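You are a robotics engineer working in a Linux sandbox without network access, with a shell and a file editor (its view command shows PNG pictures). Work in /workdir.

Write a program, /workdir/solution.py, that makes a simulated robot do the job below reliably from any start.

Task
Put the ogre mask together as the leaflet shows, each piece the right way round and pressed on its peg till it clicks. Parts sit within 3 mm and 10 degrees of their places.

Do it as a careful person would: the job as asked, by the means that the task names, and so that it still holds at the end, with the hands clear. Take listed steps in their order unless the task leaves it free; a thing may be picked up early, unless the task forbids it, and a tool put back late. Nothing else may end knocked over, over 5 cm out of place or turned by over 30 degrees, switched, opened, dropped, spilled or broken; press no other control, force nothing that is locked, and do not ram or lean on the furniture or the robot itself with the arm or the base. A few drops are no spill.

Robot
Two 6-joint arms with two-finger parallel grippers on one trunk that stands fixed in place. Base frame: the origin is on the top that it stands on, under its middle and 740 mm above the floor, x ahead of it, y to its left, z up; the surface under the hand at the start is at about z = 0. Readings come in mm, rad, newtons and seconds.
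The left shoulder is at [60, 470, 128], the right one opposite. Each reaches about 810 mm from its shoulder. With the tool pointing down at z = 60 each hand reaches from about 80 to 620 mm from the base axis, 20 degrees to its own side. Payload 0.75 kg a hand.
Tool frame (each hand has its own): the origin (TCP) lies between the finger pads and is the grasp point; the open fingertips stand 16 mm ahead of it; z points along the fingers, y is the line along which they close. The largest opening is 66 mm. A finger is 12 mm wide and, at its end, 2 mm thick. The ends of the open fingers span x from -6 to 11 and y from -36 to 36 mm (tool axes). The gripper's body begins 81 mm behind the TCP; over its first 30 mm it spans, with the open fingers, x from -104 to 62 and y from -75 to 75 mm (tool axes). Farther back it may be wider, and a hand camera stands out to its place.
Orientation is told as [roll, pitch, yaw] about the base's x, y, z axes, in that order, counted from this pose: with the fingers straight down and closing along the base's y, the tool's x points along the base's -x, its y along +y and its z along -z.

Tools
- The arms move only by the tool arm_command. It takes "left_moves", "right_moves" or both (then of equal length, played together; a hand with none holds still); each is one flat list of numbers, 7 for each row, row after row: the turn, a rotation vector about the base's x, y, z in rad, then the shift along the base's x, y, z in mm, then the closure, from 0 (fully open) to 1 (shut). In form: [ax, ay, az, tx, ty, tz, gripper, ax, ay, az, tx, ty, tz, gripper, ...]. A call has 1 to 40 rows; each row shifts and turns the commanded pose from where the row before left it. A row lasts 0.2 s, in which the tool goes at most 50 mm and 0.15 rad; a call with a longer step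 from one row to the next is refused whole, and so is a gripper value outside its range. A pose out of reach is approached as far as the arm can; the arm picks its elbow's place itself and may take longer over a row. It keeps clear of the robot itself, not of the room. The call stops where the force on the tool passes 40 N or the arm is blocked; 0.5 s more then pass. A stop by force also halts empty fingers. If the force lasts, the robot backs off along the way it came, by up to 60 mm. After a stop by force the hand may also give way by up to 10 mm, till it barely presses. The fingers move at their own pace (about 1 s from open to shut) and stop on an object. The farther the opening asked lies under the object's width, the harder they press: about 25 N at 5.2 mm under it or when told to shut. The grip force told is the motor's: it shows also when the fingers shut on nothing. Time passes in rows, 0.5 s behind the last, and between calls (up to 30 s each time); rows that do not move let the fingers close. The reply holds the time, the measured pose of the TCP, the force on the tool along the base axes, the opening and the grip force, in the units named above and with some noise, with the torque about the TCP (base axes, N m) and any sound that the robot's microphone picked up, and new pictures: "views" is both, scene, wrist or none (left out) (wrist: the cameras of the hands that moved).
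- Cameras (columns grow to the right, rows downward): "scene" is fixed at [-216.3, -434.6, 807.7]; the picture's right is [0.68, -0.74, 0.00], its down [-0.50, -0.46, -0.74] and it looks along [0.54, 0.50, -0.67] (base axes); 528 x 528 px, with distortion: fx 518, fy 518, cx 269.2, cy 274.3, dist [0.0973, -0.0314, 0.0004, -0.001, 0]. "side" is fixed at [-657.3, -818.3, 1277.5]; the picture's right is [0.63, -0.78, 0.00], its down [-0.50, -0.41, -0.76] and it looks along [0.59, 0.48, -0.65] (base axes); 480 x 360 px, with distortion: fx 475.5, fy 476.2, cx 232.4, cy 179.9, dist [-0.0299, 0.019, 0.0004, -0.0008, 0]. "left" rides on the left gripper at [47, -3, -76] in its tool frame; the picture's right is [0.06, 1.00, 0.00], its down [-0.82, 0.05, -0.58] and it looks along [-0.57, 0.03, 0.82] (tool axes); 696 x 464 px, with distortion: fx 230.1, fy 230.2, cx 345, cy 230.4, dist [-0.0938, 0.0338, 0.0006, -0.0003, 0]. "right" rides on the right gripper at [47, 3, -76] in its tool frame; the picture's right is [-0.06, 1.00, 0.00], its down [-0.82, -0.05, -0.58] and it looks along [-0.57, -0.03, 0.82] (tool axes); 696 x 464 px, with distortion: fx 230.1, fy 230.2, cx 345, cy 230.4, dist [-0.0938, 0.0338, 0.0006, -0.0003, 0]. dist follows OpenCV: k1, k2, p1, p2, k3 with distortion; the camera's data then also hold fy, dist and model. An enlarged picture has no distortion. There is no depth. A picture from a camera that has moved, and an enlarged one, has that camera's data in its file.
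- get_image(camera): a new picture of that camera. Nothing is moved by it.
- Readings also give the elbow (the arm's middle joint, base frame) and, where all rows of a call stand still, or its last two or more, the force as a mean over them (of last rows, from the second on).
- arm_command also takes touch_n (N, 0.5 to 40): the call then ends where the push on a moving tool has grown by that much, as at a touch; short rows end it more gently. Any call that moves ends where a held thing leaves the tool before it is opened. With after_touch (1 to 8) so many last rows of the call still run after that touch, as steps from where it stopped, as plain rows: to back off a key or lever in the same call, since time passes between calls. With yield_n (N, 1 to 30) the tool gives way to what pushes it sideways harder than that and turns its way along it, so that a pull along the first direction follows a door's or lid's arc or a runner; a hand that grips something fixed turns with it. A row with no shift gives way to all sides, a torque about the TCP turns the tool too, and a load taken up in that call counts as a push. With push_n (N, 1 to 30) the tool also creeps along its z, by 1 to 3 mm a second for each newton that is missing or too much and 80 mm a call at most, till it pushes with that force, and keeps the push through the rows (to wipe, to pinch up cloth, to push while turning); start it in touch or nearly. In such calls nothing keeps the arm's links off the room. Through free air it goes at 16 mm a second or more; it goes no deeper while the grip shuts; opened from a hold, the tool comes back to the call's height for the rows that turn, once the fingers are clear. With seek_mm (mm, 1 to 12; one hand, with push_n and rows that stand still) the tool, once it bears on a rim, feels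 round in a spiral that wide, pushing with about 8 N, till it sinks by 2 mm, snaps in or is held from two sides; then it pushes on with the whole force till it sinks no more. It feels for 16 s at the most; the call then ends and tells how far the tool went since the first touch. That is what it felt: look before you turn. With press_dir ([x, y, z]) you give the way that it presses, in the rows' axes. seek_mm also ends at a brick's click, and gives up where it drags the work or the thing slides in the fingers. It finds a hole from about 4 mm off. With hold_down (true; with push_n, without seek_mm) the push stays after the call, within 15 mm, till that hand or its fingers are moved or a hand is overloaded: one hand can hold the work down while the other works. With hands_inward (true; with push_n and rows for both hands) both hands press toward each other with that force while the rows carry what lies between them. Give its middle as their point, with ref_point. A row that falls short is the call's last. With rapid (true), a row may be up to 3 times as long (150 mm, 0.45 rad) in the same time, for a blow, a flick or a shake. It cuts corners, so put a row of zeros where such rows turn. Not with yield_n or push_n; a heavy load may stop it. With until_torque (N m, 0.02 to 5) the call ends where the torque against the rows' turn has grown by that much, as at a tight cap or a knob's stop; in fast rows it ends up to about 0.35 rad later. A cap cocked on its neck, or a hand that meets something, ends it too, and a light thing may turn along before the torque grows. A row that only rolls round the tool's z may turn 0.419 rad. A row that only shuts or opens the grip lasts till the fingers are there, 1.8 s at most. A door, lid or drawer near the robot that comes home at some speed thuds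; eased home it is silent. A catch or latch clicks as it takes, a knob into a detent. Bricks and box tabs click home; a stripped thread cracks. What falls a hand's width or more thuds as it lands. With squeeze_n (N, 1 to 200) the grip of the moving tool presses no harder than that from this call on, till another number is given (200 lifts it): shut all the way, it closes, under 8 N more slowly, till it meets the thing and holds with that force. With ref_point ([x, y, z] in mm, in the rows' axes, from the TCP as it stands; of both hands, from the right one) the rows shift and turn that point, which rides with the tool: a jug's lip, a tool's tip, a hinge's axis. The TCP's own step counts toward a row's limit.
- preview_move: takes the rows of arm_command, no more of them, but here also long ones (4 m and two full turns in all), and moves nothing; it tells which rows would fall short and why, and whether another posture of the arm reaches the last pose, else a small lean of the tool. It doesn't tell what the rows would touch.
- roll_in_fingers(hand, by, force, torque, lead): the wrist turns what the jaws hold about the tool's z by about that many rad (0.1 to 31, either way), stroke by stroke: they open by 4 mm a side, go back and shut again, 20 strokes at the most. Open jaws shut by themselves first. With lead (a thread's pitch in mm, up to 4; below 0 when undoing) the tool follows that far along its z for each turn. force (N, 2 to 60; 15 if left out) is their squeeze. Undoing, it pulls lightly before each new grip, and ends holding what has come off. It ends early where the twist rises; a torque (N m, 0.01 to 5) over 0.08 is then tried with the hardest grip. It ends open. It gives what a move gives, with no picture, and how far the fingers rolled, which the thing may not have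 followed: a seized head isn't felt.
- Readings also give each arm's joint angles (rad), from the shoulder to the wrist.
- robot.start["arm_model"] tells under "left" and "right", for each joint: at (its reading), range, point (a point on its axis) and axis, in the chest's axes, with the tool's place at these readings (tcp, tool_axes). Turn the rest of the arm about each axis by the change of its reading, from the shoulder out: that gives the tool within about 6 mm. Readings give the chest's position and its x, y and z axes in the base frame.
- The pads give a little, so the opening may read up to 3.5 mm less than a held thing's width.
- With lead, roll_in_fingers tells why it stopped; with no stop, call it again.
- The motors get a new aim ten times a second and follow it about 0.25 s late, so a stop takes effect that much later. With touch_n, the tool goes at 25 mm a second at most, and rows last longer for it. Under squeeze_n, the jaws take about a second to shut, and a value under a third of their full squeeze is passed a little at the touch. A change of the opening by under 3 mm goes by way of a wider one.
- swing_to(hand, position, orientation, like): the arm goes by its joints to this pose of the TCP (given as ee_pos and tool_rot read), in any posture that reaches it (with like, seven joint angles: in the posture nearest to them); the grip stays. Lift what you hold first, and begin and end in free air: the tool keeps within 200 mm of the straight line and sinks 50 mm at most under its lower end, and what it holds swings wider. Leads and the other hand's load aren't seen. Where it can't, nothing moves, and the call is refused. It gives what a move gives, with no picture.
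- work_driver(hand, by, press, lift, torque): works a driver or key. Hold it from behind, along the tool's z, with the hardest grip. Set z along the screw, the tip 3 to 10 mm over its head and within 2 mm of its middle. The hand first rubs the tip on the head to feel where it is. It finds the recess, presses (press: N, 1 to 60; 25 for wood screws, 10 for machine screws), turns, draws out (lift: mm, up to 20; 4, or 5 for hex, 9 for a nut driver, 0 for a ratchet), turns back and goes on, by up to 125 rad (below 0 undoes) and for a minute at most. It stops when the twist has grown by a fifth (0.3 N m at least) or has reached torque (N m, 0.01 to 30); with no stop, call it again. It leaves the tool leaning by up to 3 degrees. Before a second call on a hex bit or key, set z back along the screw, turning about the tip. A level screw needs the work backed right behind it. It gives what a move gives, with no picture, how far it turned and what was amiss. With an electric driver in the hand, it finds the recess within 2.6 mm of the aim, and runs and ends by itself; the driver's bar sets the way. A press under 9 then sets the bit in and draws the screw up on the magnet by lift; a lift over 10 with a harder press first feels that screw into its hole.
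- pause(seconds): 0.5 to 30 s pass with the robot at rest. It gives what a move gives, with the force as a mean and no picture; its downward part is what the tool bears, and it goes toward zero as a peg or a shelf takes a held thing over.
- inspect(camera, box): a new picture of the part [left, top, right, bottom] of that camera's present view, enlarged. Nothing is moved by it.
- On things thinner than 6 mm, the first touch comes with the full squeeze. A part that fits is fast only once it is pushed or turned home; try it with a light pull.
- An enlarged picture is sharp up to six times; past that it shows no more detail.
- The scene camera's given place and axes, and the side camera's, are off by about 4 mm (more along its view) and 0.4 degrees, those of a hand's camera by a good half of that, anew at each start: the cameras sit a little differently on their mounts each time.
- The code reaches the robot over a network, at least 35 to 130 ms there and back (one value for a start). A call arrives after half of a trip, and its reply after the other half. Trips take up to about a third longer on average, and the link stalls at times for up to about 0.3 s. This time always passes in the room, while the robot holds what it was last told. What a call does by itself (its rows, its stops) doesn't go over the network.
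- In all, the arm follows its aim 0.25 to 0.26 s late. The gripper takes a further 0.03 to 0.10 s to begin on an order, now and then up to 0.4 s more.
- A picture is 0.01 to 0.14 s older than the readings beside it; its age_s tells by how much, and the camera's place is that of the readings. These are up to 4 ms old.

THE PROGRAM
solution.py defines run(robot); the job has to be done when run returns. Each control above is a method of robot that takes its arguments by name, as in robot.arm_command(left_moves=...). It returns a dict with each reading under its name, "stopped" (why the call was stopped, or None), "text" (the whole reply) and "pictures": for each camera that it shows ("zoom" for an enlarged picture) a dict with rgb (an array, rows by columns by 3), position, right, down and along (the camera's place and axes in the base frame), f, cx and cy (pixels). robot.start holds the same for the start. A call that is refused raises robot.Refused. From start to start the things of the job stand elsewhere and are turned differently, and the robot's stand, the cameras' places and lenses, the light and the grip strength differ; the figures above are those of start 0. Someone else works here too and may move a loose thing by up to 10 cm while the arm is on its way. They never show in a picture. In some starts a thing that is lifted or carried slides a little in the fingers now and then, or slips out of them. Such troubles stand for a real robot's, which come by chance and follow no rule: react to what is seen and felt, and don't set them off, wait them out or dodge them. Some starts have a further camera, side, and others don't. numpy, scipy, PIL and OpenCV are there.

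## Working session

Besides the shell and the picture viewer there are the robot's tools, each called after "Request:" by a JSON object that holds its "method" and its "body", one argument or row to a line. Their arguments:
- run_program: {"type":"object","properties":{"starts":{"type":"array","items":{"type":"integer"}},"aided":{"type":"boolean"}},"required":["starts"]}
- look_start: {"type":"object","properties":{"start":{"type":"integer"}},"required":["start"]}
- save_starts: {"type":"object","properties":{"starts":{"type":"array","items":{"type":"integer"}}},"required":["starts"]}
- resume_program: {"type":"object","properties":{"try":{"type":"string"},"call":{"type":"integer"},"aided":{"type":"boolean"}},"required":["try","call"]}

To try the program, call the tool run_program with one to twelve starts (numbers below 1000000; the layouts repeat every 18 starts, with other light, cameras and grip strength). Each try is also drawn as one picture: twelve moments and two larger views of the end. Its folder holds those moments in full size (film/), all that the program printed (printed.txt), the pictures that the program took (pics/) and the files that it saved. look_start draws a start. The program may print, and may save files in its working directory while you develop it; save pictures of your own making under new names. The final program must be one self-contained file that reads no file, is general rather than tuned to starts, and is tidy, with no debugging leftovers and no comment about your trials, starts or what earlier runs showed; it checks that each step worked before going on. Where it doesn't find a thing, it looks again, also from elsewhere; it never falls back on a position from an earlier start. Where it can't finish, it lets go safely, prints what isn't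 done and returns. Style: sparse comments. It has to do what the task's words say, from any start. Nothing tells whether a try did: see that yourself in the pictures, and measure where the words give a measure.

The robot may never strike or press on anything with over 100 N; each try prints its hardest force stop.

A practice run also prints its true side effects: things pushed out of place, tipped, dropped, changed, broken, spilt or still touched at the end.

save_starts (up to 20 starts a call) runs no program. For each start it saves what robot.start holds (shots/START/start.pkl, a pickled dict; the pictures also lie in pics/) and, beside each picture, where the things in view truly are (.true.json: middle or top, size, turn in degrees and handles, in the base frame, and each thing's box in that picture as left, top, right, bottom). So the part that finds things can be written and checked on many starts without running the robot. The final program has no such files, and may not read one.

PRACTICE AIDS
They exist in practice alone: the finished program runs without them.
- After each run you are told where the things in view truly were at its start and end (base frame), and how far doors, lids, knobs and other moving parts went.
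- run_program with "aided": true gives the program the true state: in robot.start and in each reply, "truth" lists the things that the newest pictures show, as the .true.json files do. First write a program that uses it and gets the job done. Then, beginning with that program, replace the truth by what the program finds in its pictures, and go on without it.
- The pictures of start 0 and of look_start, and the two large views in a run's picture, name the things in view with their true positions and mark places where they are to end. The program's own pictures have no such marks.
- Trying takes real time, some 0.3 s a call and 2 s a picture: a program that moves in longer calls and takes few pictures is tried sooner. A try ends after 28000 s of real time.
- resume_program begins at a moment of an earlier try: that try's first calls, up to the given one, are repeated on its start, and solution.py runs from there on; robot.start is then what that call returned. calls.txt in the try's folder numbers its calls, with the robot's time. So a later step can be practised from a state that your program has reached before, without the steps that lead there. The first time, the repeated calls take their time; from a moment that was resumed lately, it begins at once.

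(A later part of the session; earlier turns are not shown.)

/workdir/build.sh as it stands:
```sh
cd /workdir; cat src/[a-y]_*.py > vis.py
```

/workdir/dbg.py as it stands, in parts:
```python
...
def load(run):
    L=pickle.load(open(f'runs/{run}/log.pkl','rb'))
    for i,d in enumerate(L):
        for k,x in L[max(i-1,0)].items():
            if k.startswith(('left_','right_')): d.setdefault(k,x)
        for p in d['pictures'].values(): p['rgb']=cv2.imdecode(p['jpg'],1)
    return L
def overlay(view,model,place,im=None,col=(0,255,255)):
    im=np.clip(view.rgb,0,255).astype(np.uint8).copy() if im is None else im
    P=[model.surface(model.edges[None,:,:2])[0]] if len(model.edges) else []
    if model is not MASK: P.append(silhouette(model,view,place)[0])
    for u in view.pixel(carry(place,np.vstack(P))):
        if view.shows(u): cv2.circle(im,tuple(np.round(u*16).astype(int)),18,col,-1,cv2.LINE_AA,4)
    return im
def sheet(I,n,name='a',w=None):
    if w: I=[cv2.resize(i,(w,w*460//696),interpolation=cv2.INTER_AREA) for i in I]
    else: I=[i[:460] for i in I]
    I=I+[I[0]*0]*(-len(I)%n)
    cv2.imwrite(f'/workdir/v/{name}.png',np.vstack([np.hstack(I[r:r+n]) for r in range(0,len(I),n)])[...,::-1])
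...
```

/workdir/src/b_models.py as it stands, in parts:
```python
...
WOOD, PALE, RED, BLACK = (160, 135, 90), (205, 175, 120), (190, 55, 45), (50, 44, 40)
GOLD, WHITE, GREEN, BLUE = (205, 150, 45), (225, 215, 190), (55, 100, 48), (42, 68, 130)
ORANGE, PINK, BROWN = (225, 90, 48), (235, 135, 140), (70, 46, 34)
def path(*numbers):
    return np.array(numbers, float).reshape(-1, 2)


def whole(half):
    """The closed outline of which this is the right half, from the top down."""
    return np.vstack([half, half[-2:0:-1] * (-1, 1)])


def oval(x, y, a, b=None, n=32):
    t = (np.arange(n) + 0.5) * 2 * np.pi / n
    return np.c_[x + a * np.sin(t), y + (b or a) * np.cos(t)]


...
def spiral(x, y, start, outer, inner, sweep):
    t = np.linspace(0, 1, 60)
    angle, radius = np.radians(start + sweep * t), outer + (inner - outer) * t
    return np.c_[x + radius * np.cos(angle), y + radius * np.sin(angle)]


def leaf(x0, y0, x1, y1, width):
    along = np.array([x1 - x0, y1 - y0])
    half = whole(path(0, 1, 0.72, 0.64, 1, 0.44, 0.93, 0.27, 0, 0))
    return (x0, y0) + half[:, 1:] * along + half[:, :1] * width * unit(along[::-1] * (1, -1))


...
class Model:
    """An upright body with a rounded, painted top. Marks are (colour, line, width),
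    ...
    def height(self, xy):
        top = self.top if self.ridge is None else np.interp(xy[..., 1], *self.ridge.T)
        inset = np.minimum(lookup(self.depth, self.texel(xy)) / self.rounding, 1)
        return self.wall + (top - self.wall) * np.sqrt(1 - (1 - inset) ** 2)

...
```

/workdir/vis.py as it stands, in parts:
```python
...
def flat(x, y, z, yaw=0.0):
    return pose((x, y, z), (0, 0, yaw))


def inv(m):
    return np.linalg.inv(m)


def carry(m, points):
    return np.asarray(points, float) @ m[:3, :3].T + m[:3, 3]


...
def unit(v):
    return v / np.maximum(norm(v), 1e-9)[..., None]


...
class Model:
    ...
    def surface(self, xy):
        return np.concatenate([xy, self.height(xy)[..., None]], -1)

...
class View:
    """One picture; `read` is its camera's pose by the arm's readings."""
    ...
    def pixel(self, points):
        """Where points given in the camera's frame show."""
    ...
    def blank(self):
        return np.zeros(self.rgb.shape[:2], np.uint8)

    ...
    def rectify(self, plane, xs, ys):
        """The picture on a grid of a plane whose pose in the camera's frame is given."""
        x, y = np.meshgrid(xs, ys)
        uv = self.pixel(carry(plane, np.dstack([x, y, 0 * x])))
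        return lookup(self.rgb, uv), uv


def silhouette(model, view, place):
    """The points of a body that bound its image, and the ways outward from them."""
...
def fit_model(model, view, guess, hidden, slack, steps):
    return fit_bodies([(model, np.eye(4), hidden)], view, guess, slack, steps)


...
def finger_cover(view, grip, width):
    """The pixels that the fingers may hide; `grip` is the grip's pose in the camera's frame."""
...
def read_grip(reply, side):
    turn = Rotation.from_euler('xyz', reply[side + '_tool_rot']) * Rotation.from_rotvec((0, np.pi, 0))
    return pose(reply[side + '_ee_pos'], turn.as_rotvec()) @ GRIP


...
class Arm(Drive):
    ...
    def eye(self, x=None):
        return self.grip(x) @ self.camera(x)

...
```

View /workdir/v/b.png

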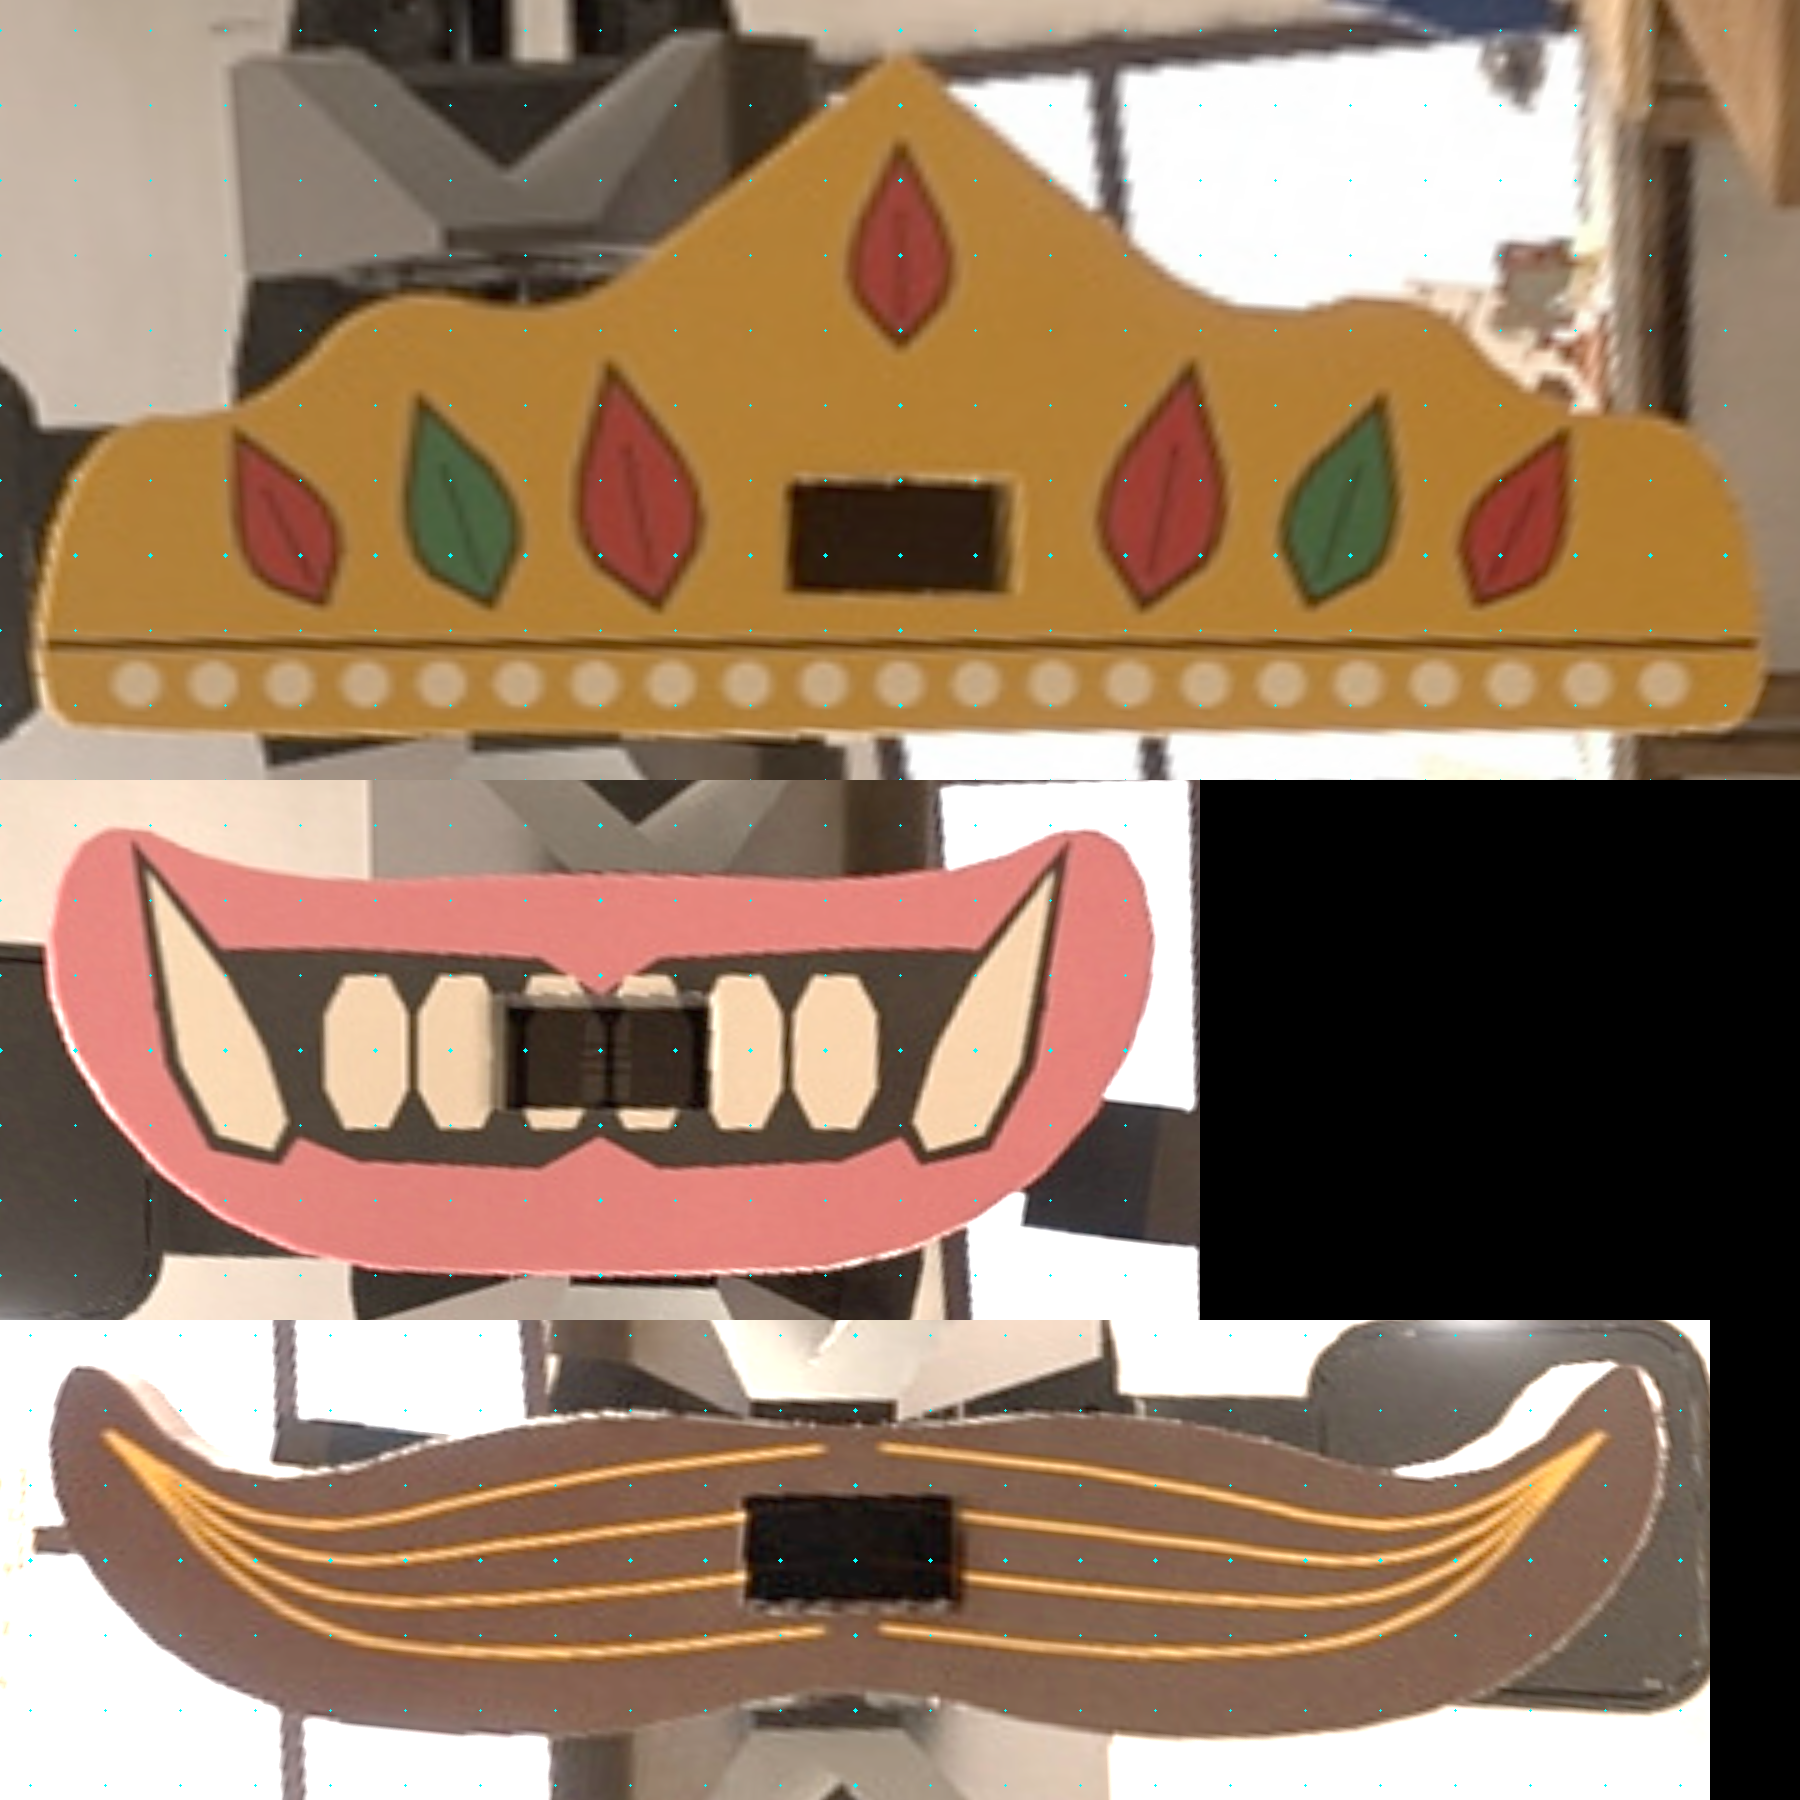

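View /workdir/v/a.png

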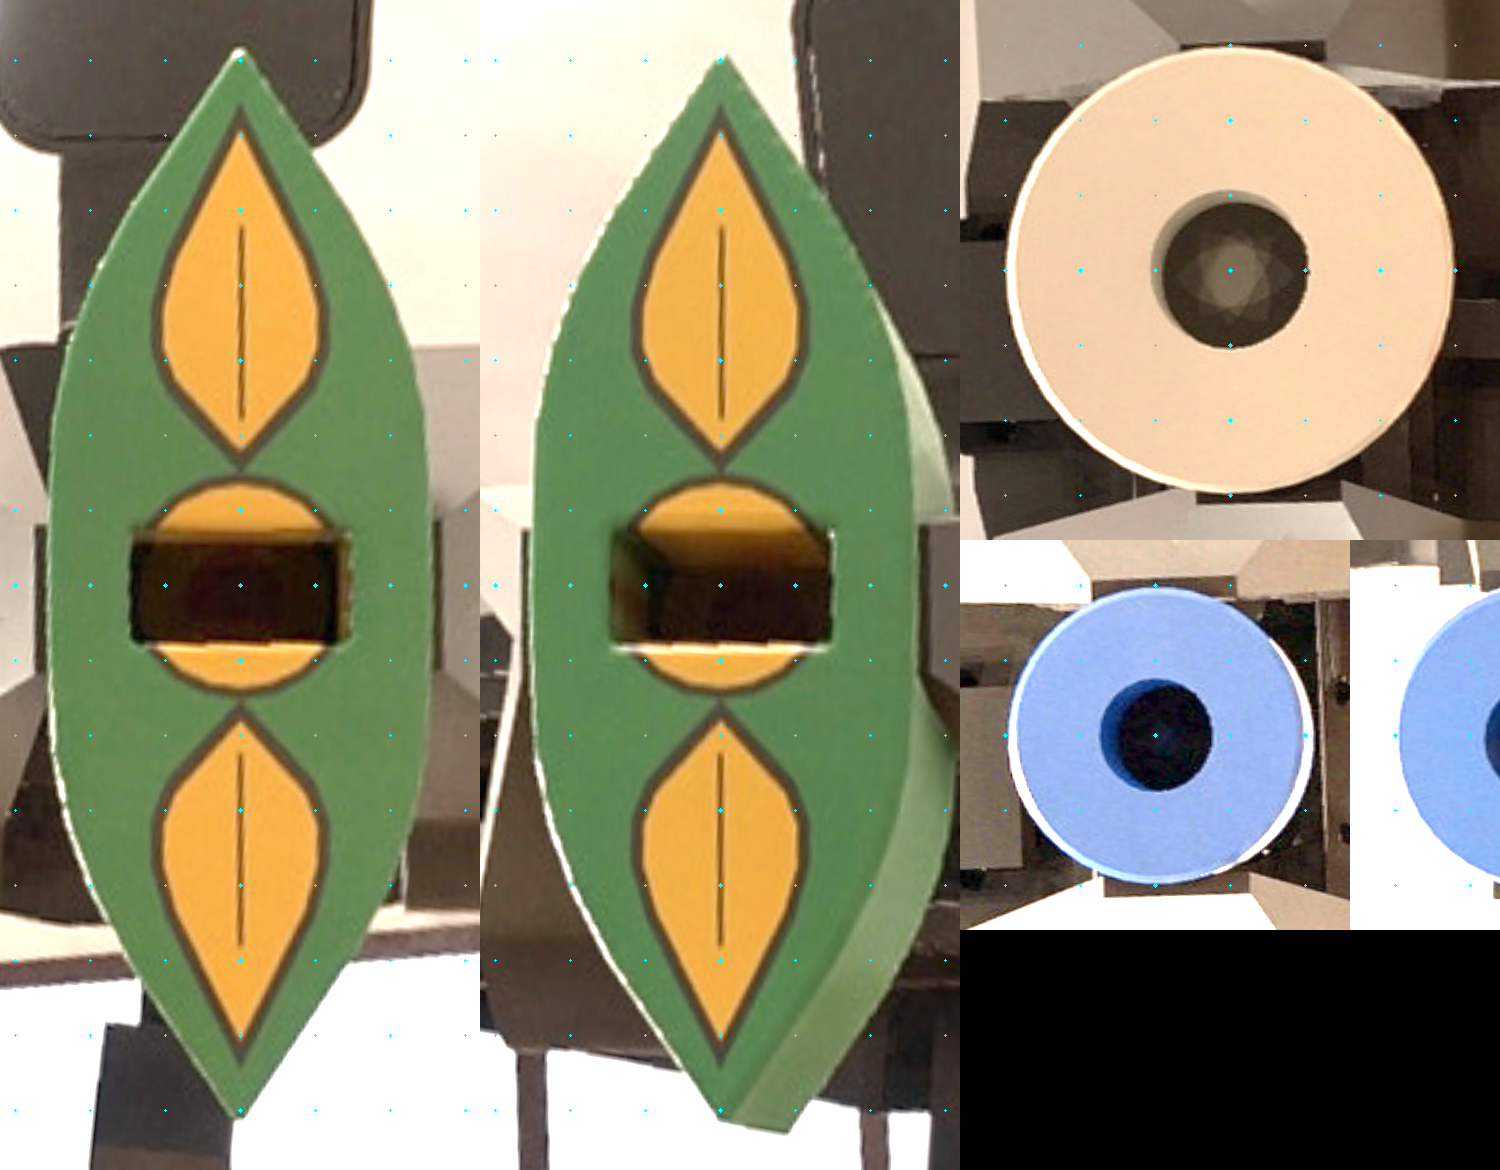

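```bash
cd /workdir; cp src/c_parts.py c_parts_old.txt; cat > src/c_parts.py <<'E'


def painted_leaf(colour, x0, y0, x1, y1, width, rim):
    tip = unit(np.array([x1 - x0, y1 - y0])) * rim
    return [(BLACK, leaf(x0, y0, x1, y1, width), 0),
            (colour, leaf(*(x0, y0) + 1.5 * tip, *(x1, y1) - 2.6 * tip, width - rim), 0)]


# Each piece has its origin at the mouth of its socket and lies as on the mask.
PIECES = {
    'nose': Model(
        ORANGE, whole(path(0, 28.4, 5.7, 28.3, 7.1, 27.6, 8.5, 25.9, 9.7, 22.6, 10.4, 18.2, 10.7, 13.2, 11.5, 8.1,
                           12.9, 3.6, 14.7, 0.8, 17.6, -1.5, 19.9, -4.2, 21.3, -8, 21.5, -11.4, 20.7, -14.9,
                           18.3, -18.5, 14.5, -21.1, 9.5, -22.9, 4.4, -23.6, 0, -23.7)),
        19, 30, 10,
        [(BLACK, spiral(12, -12, 57, 6, 0.7, 612), 0.9),
         (BLACK, path(-6, 13, 0, 15, 6, 13), 0.65), (BLACK, path(-6, 8, 0, 10, 6, 8), 0.65)],
        ridge=path(-24, 1, -10, 1, 10, 0.8, 30, 0.6)),
    'eye': Model(WHITE, oval(0, 0, 15, n=48), 9, 19, 13, [(GOLD, oval(0, 0, 7.55), 0), (BLACK, oval(0, 0, 4.95), 0)]),
    'diadem': Model(
        GOLD, whole(path(0, 31.9, 7.2, 25.3, 15.1, 18.7, 19.7, 15.9, 24.3, 14.8, 27.5, 15.1, 31.5, 15.6, 34.4, 14.9,
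                         37.1, 12.8, 40.7, 9.7, 44.6, 8, 49.2, 7.8, 52.2, 6.3, 54.8, 2.3, 56.4, -2.9, 57, -8.2,
                         56.1, -11.6, 54.1, -12.7, 0, -13)),
        12, 15, 3,
        painted_leaf(RED, 0, 12.2, 0, 25.9, 3.5, 0.45) + painted_leaf(RED, 15.9, -5, 19.2, 11.4, 4.1, 0.5)
        + painted_leaf(GREEN, 26.9, -4.9, 31.7, 9.4, 3.7, 0.45) + painted_leaf(RED, 37.9, -4.7, 43.9, 7.1, 3.2, 0.45)
        + [(BLACK, path(-53, -7, 53, -7), 0.5)] + [(WHITE, oval(x, -9.7, 1.6, n=12), 0) for x in range(0, 51, 5)]),
    'eyebrow': Model(
        BLACK, whole(path(0, 9.5, 6, 9.2, 12.9, 7.8, 18.5, 5.3, 22.5, 1.6, 24.8, -2.5, 25.5, -6.2, 24.8, -8.7,
                          22.2, -9.5, 17.2, -8.5, 9.7, -6.7, 4.7, -6.1, 0, -6)),
        11.5, 15, 4,
        [(WHITE, path(3 + 3 * i, 4.85 - 0.6 * i, 1.2 + 3 * i, -3.9 - 0.37 * i), 0.45) for i in range(7)]),
    'mouth': Model(
        PINK, whole(path(0, 11.7, 15.3, 11.3, 22, 11.8, 27, 13.1, 30.7, 14.5, 32.7, 14.6, 34.8, 13.3, 36.4, 10.3,
                         36.9, 7, 36.3, 2.4, 34, -2.9, 30, -7.6, 24.7, -11.5, 18.7, -13.7, 12.7, -14.6, 0, -14.8)),
        11.5, 15, 4,
        [(BLACK, whole(path(0, 3.9, 4, 6.1, 13.3, 6.7, 25, 6.7, 31.3, 13.8, 29.1, -0.7, 26.2, -6.4, 21.5, -7.4,
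                            20, -5.8, 16.1, -7.2, 4, -7.6, 0, -5.7)), 0),
         (WHITE, path(30.3, 11.8, 28.2, -0.5, 25.7, -5.6, 21.8, -6.6, 20.9, -4.7, 22.1, -0.5, 25.5, 6), 0)]
        + [(WHITE, whole(path(0, 5.1, 1.5, 5.1, 2.8, 2.3, 2.8, -2.3, 1.5, -5.1, 0, -5.1)) + (x, 0), 0)
           for x in (3.15, 9.45, 15.75)]),
    'moustache': Model(
        BROWN, whole(path(0, 8.4, 5, 8.7, 13.7, 9.2, 21, 8.7, 28.3, 7, 34.3, 5.5, 38.3, 5, 42.3, 5.5, 46, 7.5,
                          49.3, 10.8, 51.3, 12.3, 52.7, 11.6, 53.8, 7.8, 53.3, 3.8, 51, -0.7, 46.3, -6, 40.3, -9.7,
                          33, -11.7, 23, -12.4, 15.7, -12, 9, -10.7, 4.3, -9.5, 0, -9.2)),
        11.5, 15, 4,
        [(GOLD, path(*line, 50, 7.7), 0.6) for line in [
            (1.7, 7, 15.7, 5.5, 25.7, 3.2, 32.3, 2, 36.3, 1.7, 41, 2.5, 45, 4.5),
            (1.7, 2.9, 16.3, 1.5, 26.3, 0, 33, -0.6, 38.3, -0.2, 43, 2.1),
            (1.7, -1.2, 16.3, -2.5, 26.3, -3.3, 32.3, -3.4, 37.7, -2.2, 42.3, 0.8),
            (1.7, -5.2, 17.7, -6.8, 26.3, -6.7, 33, -5.8, 37.7, -3.5, 43, 0.6)]]),
    'ear ornament': Model(
        GREEN, whole(path(0, 36, 5, 29.1, 9, 22.4, 11.5, 16.1, 12.6, 9.7, 12.9, 0, 12.6, -9.7, 11.5, -16.1,
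                          9, -22.4, 5, -29.1, 0, -36)),
        16.5, 20, 4,
        painted_leaf(GOLD, 0, 7.7, 0, 32.3, 5.95, 0.65) + painted_leaf(GOLD, 0, -7.7, 0, -32.3, 5.95, 0.65)
        + [(BLACK, oval(0, 0, 7.4), 0), (GOLD, oval(0, 0, 6.85), 0), (RED, oval(0, 0, 3.6), 0)]),
    'jewel': Model(BLUE, oval(0, 0, 10, n=48), 9, 16, 10),
}

E
python3 - <<'E'
s=open('/workdir/src/b_models.py').read()
s=s.replace("path(0, 1, 0.72, 0.64, 1, 0.44, 0.93, 0.27, 0, 0)","path(0, 1, 0.8, 0.63, 1, 0.44, 1, 0.34, 0.77, 0.2, 0, 0)")
s=s.replace("""        top = self.top if self.ridge is None else np.interp(xy[..., 1], *self.ridge.T)
""","""        slope = 1 if self.ridge is None else np.interp(xy[..., 1], *self.ridge.T)
""").replace("return self.wall + (top - self.wall) * np.sqrt(1 - (1 - inset) ** 2)","return slope * (self.wall + (self.top - self.wall) * np.sqrt(1 - (1 - inset) ** 2))")
open('/workdir/src/b_models.py','w').write(s)
E
bash build.sh; cat > x1.py <<'E'
from dbg import *
L=load('013_start10')
I=[]
for n in ('nose','eye','jewel'):
  for k,d in enumerate([d for d in L if d['tag']=='side '+n and 'zoom' in d['pictures']]):
    v=View(d['pictures']['zoom']); G=inv(v.read)@read_grip(d,'left')
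    if k==0 or n=='nose':
        c=G[:3,3]; z=G[:3,2]; x=unit(np.cross(c,z)); P=np.eye(4); P[:3,:3]=np.c_[x,z,np.cross(x,z)]; P[:3,3]=c
        s=14
        im=v.rectify(P,np.arange(-40,25,1/s),np.arange(32,-12,-1/s))[0]; I.append(np.clip(255*(im/200)**.7,0,255).astype(np.uint8))
I.append(I[0]*0)
cv2.imwrite('v/a.png',np.vstack([np.hstack(I[i:i+2]) for i in (0,2,4)])[...,::-1])
E
python3 x1.py
```

```text
(no output)
```

View /workdir/v/a.png

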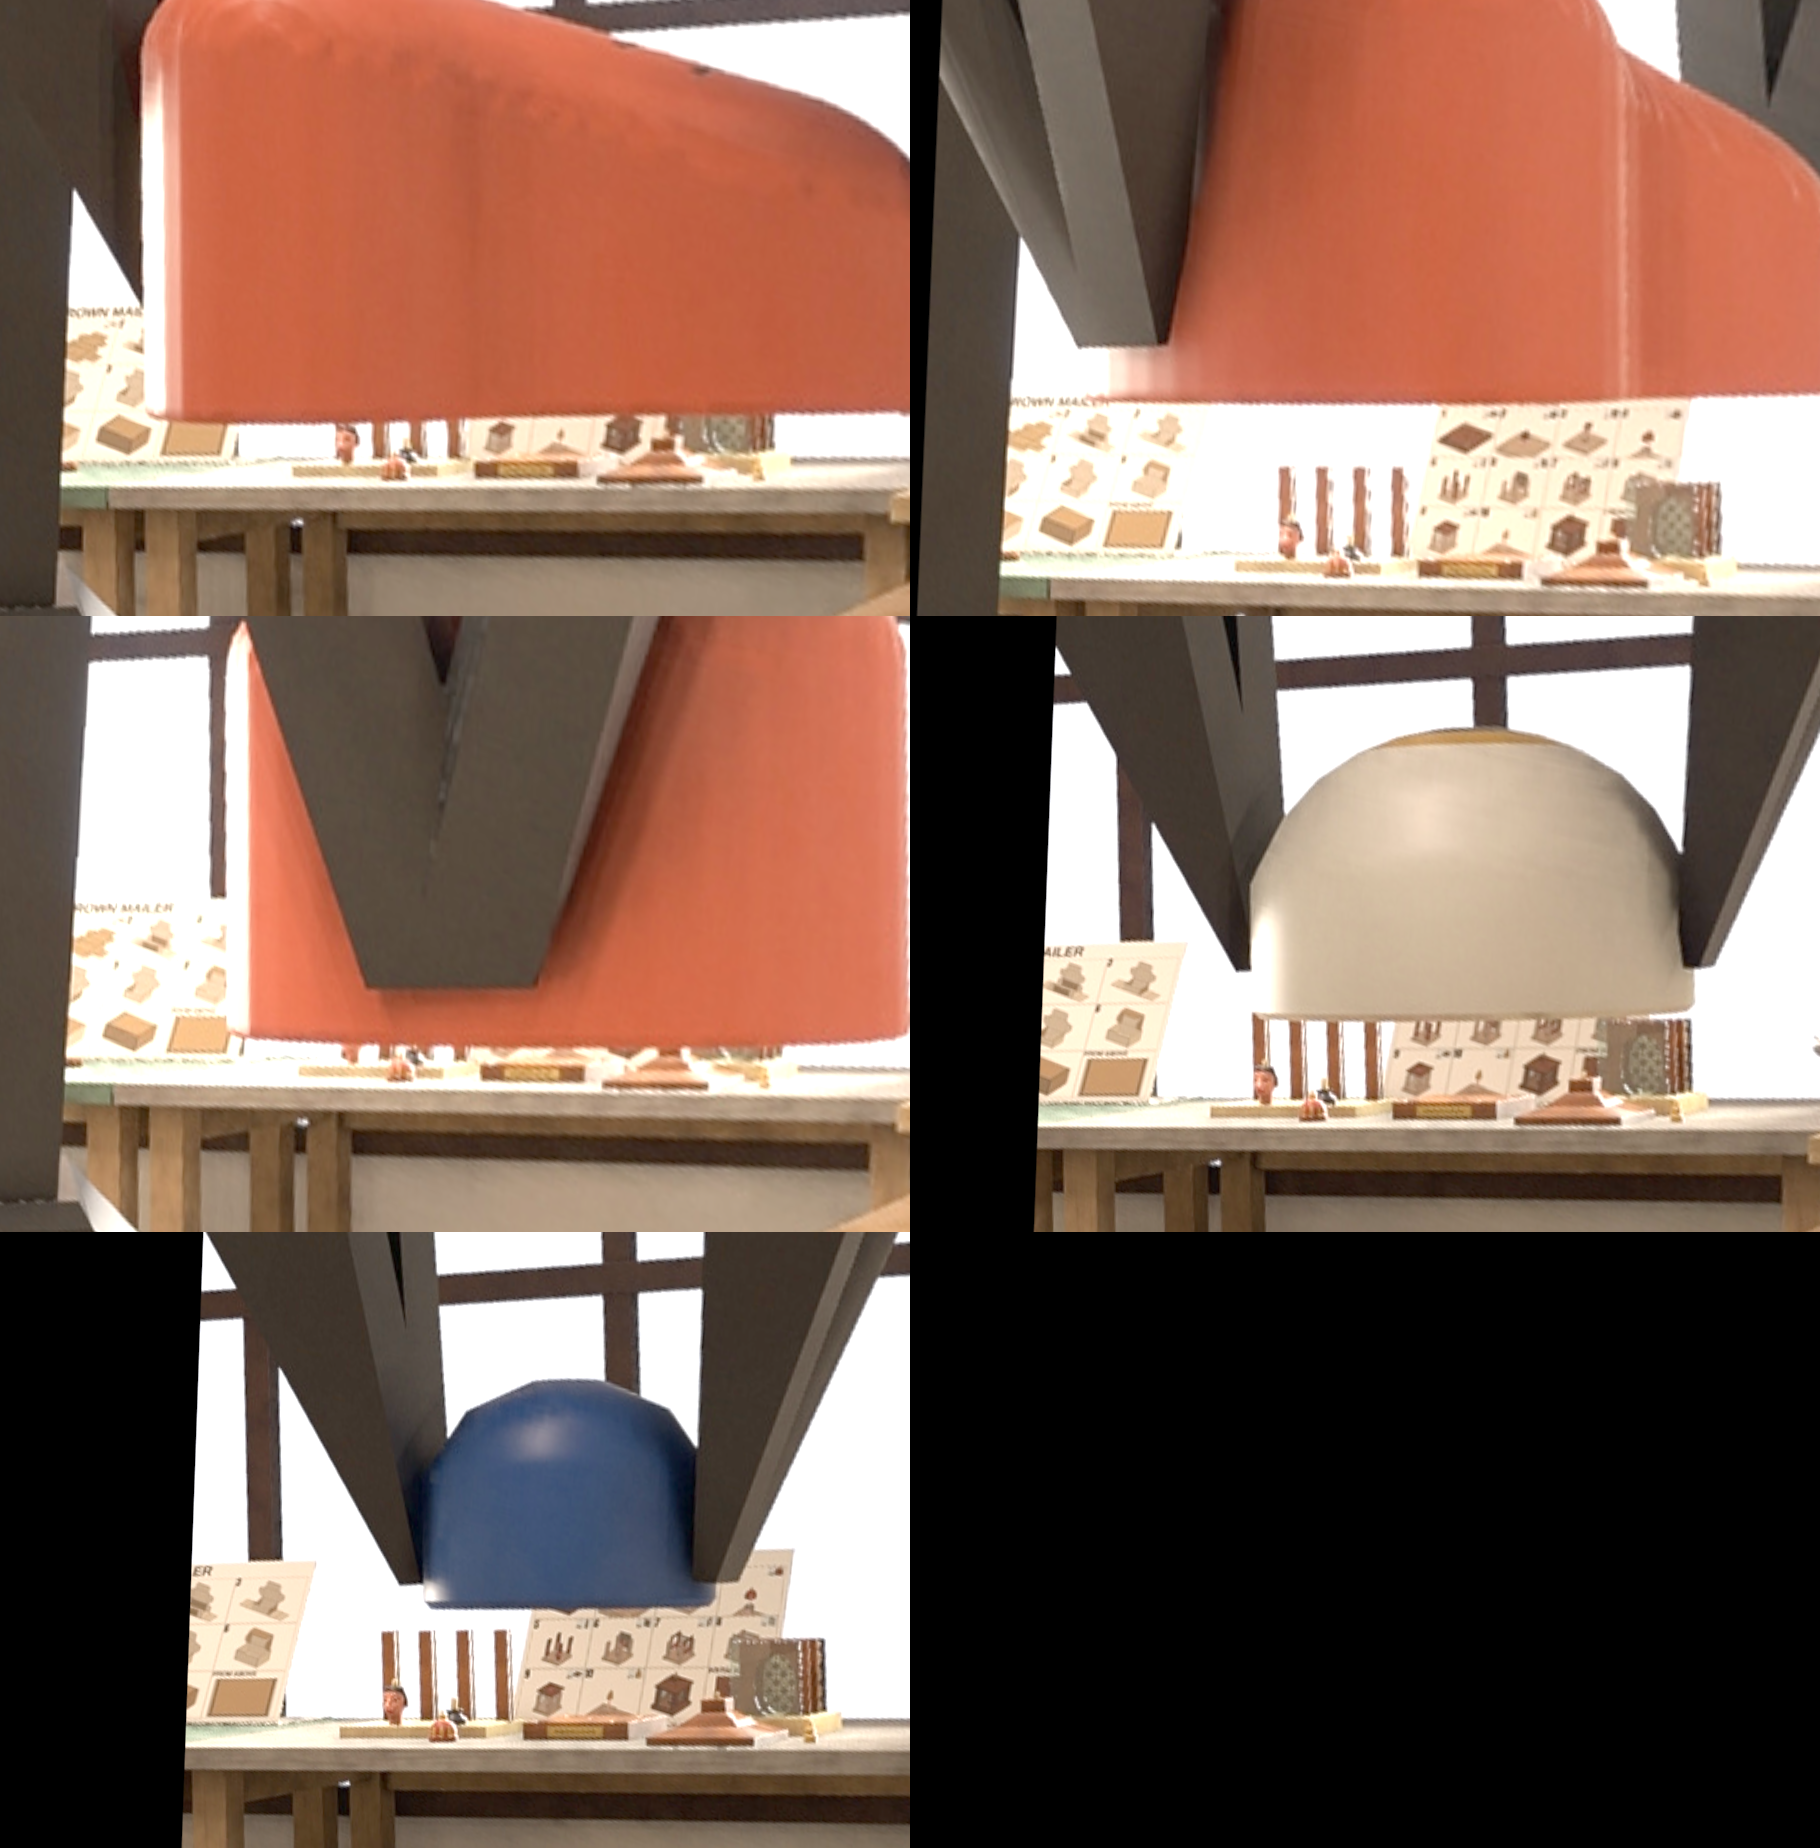

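```bash
cd /workdir; sed -i 's/        19, 30, 10,/        25.5, 30, 5,/; s/ridge=path(-24, 1, -10, 1, 10, 0.8, 30, 0.6)/ridge=path(-24, 1, -12, 1, 10, 0.8, 30, 0.61)/; s/n=48), 9, 19, 13,/n=48), 8, 19, 15,/; s/n=48), 9, 16, 10)/n=48), 7.6, 16, 10)/' src/c_parts.py; bash build.sh
cat > u4.py <<'E'
from dbg import *
import sys
Ls=[load('012_start10'),load('013_start10')]; data={}
for name,m in PIECES.items():
    data[name]=[]
    for n,L in enumerate(Ls):
        for d in L:
            if 'zoom' not in d['pictures']: continue
            v=View(d['pictures']['zoom']); kind=d['tag'].split()[0]
            if d['tag']!=kind+' '+name or kind in('under',): continue
            G=inv(v.read)@read_grip(d,'left'); h=finger_cover(v,G,d['left_grip_width']) if kind!='side' else v.blank()
            if kind=='view':
                if 'fit' not in d or (n==0 and name=='ear ornament'): continue
                gs=[d['fit']]
            elif kind=='held' and d['left_grip_width']>5:
                gr=flat(27,1,3.5) if name=='diadem' else flat(0,2*(name=='nose'),3.5,np.pi/2*(name=='ear ornament'))
                gs=[G@flat(0,0,0,y)@inv(gr) for y in (0,np.pi)]
            else: continue
            f=max((fit_model(m,v,g,h,[5,5,3,.02,.02,.1],[(1,5),(.7,4),(.4,4),(.3,3)]) for g in gs),key=lambda f:f.count)
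            data[name].append((kind,d['pictures']['zoom'],h,f.place,d.get('eye')))
            print(name,kind,round(f.share,2),(d['eye']@f.place)[2,3].round(1) if 'eye' in d else (inv(G)@f.place)[:3,3],end='; ')
    print()
pickle.dump(data,open('tops.pkl','wb'))
E
python3 u4.py; cat > u5.py <<'E'
from dbg import *
import sys
data=pickle.load(open('tops.pkl','rb')); I=[]
for name in PIECES:
    m=PIECES[name]; kind,p,h,g,_=[d for d in data[name] if d[0]=='held'][-1]; v=View(p)
    f=fit_model(m,v,g,h,[5,5,3,.02,.02,.1],[(.4,4),(.3,3)]); I.append(overlay(v,m,f.place))
sheet(I,3,w=630)
E
python3 u5.py
```

```text
nose view 0.7 -2.1; nose view 0.64 -3.0; nose held 0.64 [ 0.5  -4.81 -6.48]; nose held 0.63 [ 2.38 -4.57 -5.26]; 
eye view 1.0 1.7; eye view 1.0 1.4; eye view 0.98 -0.3; eye view 0.97 0.4; eye view 1.0 -0.5; eye view 0.76 -0.4; eye view 1.0 -0.3; eye view 1.0 -0.6; eye view 1.0 1.8; eye view 1.0 1.0; eye held 0.92 [ 0.13 -2.13 -3.15]; eye view 1.0 1.7; eye view 1.0 -0.3; eye view 1.0 -0.4; eye view 1.0 -0.8; eye view 1.0 0.7; eye held 0.93 [-0.32 -2.03 -3.17]; 
diadem view 0.91 1.6; diadem view 0.98 3.0; diadem view 0.91 1.9; diadem view 0.88 1.7; diadem view 0.85 1.1; diadem view 0.84 0.7; diadem view 0.84 0.6; diadem view 0.84 0.4; diadem view 0.93 2.0; diadem view 0.94 2.3; diadem view 0.92 2.6; diadem view 0.95 2.1; diadem held 0.99 [-25.83  -6.71  -1.07]; 
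eyebrow view 0.99 1.0; eyebrow view 0.97 0.9; eyebrow view 0.96 0.9; eyebrow view 0.89 0.9; eyebrow view 0.81 0.3; eyebrow view 0.75 -0.4; eyebrow view 0.73 0.0; eyebrow view 0.74 1.2; eyebrow view 0.76 1.4; eyebrow view 0.85 1.6; eyebrow view 0.85 0.8; eyebrow view 0.98 1.3; eyebrow view 0.81 0.5; eyebrow view 0.81 0.4; eyebrow view 0.75 1.1; eyebrow view 0.77 0.8; eyebrow held 0.91 [ 1.06 -3.56 -4.24]; 
mouth view 0.84 -2.4; mouth view 0.83 -2.3; mouth view 0.83 -2.2; mouth view 0.83 -2.0; mouth view 0.92 -1.3; mouth view 0.91 -1.2; mouth view 0.98 -0.9; mouth view 0.95 -1.4; mouth view 0.95 -1.6; mouth view 0.96 -1.1; mouth view 0.9 -1.7; mouth view 0.92 -1.5; mouth view 0.97 -2.0; mouth view 0.98 -1.1; mouth held 0.97 [ 0.92 -0.53 -4.57]; 
moustache view 0.75 0.9; moustache view 0.76 0.7; moustache view 0.76 0.6; moustache view 0.76 1.1; moustache view 0.81 1.0; moustache view 0.8 0.9; moustache view 0.82 2.2; moustache view 0.83 1.4; moustache view 0.73 1.3; moustache view 0.77 2.2; moustache held 0.92 [-0.36 -3.01 -3.31]; 
ear ornament view 0.95 0.2; ear ornament held 0.9 [-0.43 -1.96 -4.02]; 
jewel view 1.0 -1.6; jewel view 1.0 -1.7; jewel view 0.98 -1.7; jewel view 1.0 -1.7; jewel view 0.98 -1.8; jewel view 1.0 -1.7; jewel view 1.0 -0.9; jewel view 1.0 -0.9; jewel view 1.0 -1.3; jewel view 1.0 -0.5; jewel view 1.0 -0.7; jewel view 1.0 1.1; jewel view 1.0 -0.9; jewel view 1.0 -1.5; jewel view 1.0 -1.5; jewel view 1.0 -0.6; jewel held 0.89 [-0.07 -2.09 -4.64]; 
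```

View /workdir/v/a.png

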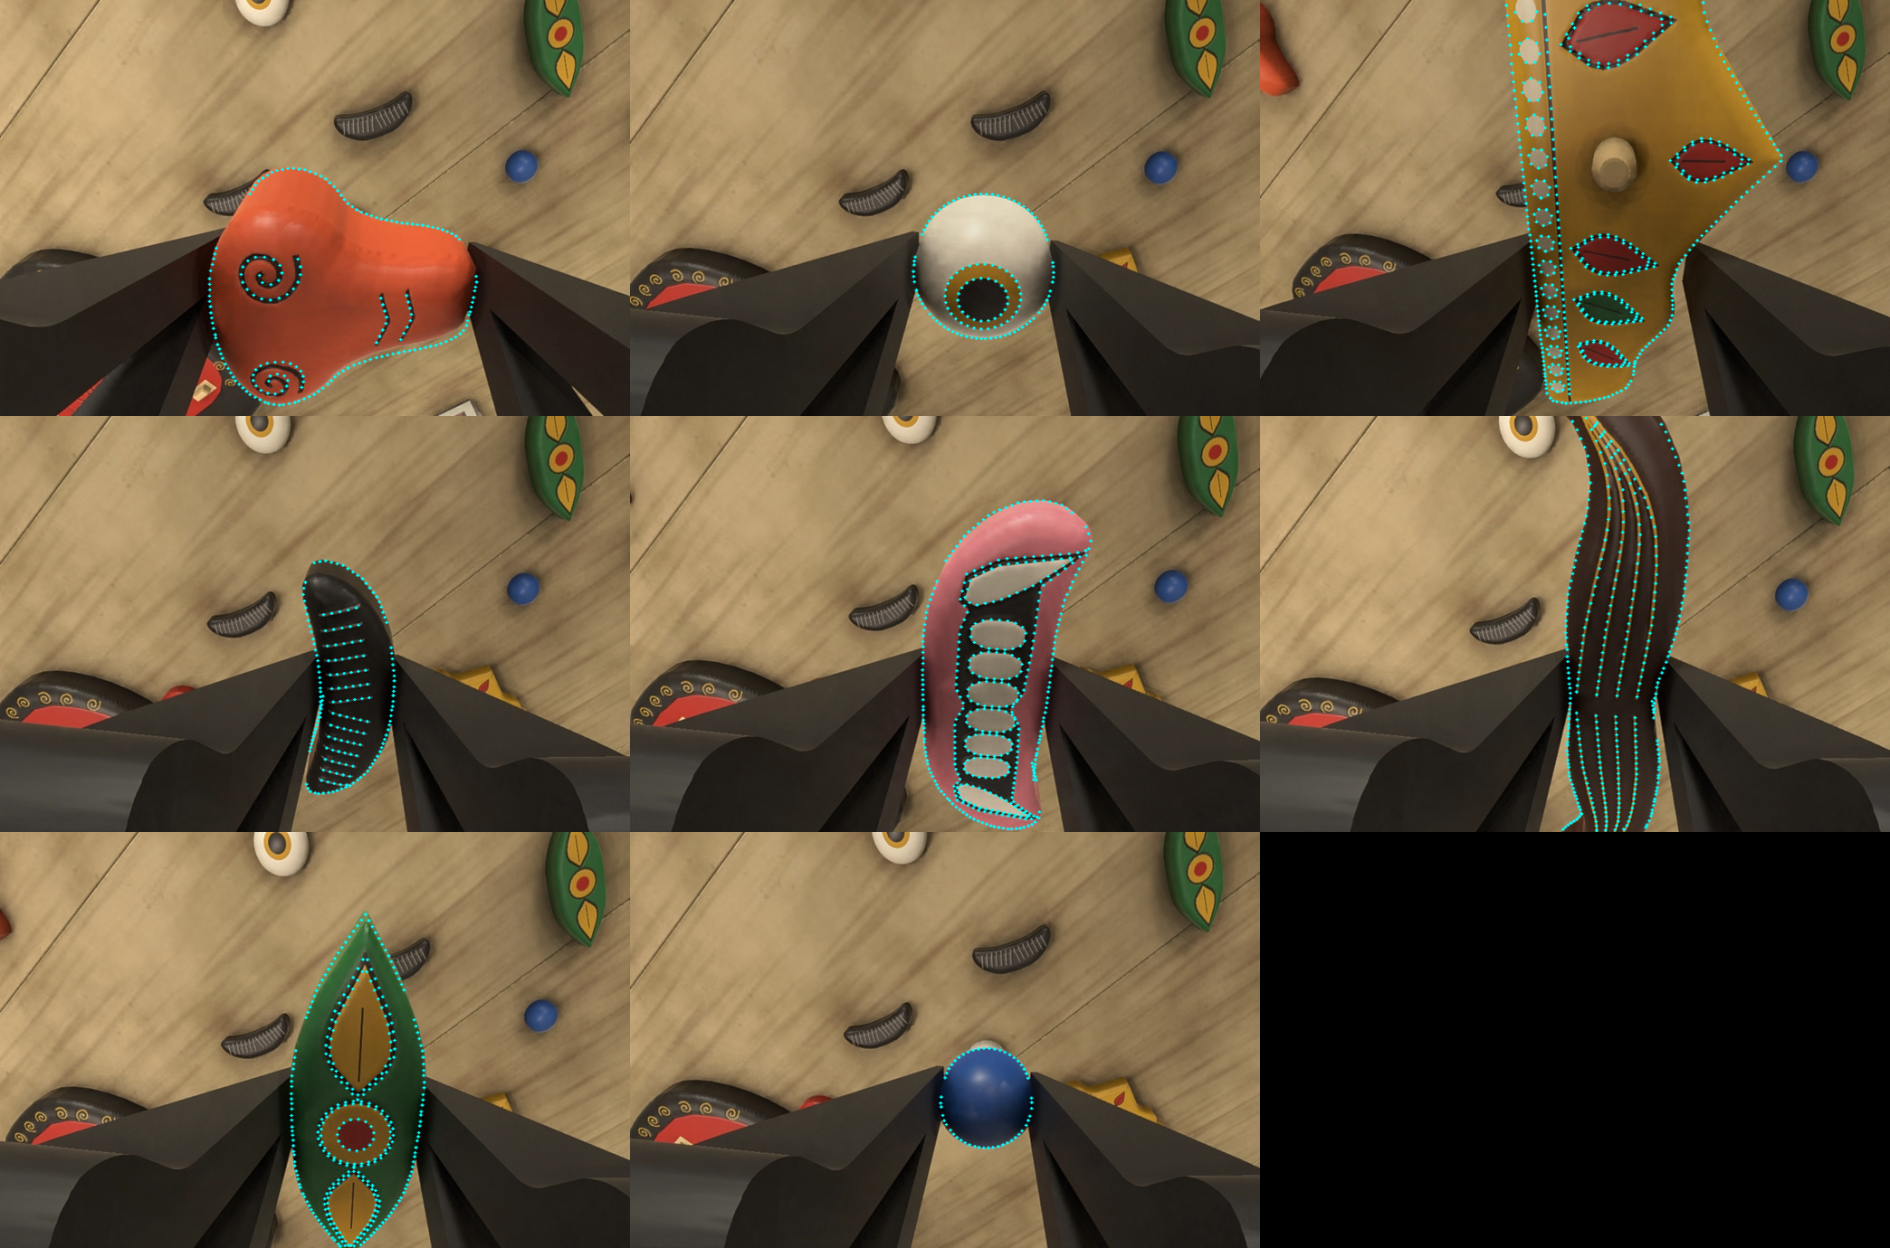

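```bash
cd /workdir; cat > u5.py <<'E'
from dbg import *
import sys
data=pickle.load(open('tops.pkl','rb')); I=[]
m=PIECES['nose']
for kind,p,h,g,_ in data['nose']:
    v=View(p); f=fit_model(m,v,g,h,[5,5,3,.02,.02,.1],[(.4,4),(.3,3)]); print(f.share)
    P=v.pixel(carry(f.place,np.vstack([m.surface(m.edges[None,:,:2])[0],silhouette(m,v,f.place)[0]]))); c=(P.max(0)+P.min(0))/2; k=600/np.ptp(P,axis=0).max()
    A=np.c_[np.eye(2)*k,np.array([330,330])-k*c]; im=cv2.warpAffine(v.rgb,A,(660,660),flags=cv2.INTER_CUBIC).clip(0,255).astype(np.uint8)
    for u in P*k+A[:,2]: cv2.circle(im,tuple(np.round(u).astype(int)),2,(0,255,255),-1)
    I.append(im)
cv2.imwrite('v/a.png',np.hstack(I[:3])[...,::-1])
E
python3 u5.py
```

```text
0.6758683769425975
0.6557758047202589
0.6242038216560509
0.6455696202531646
```

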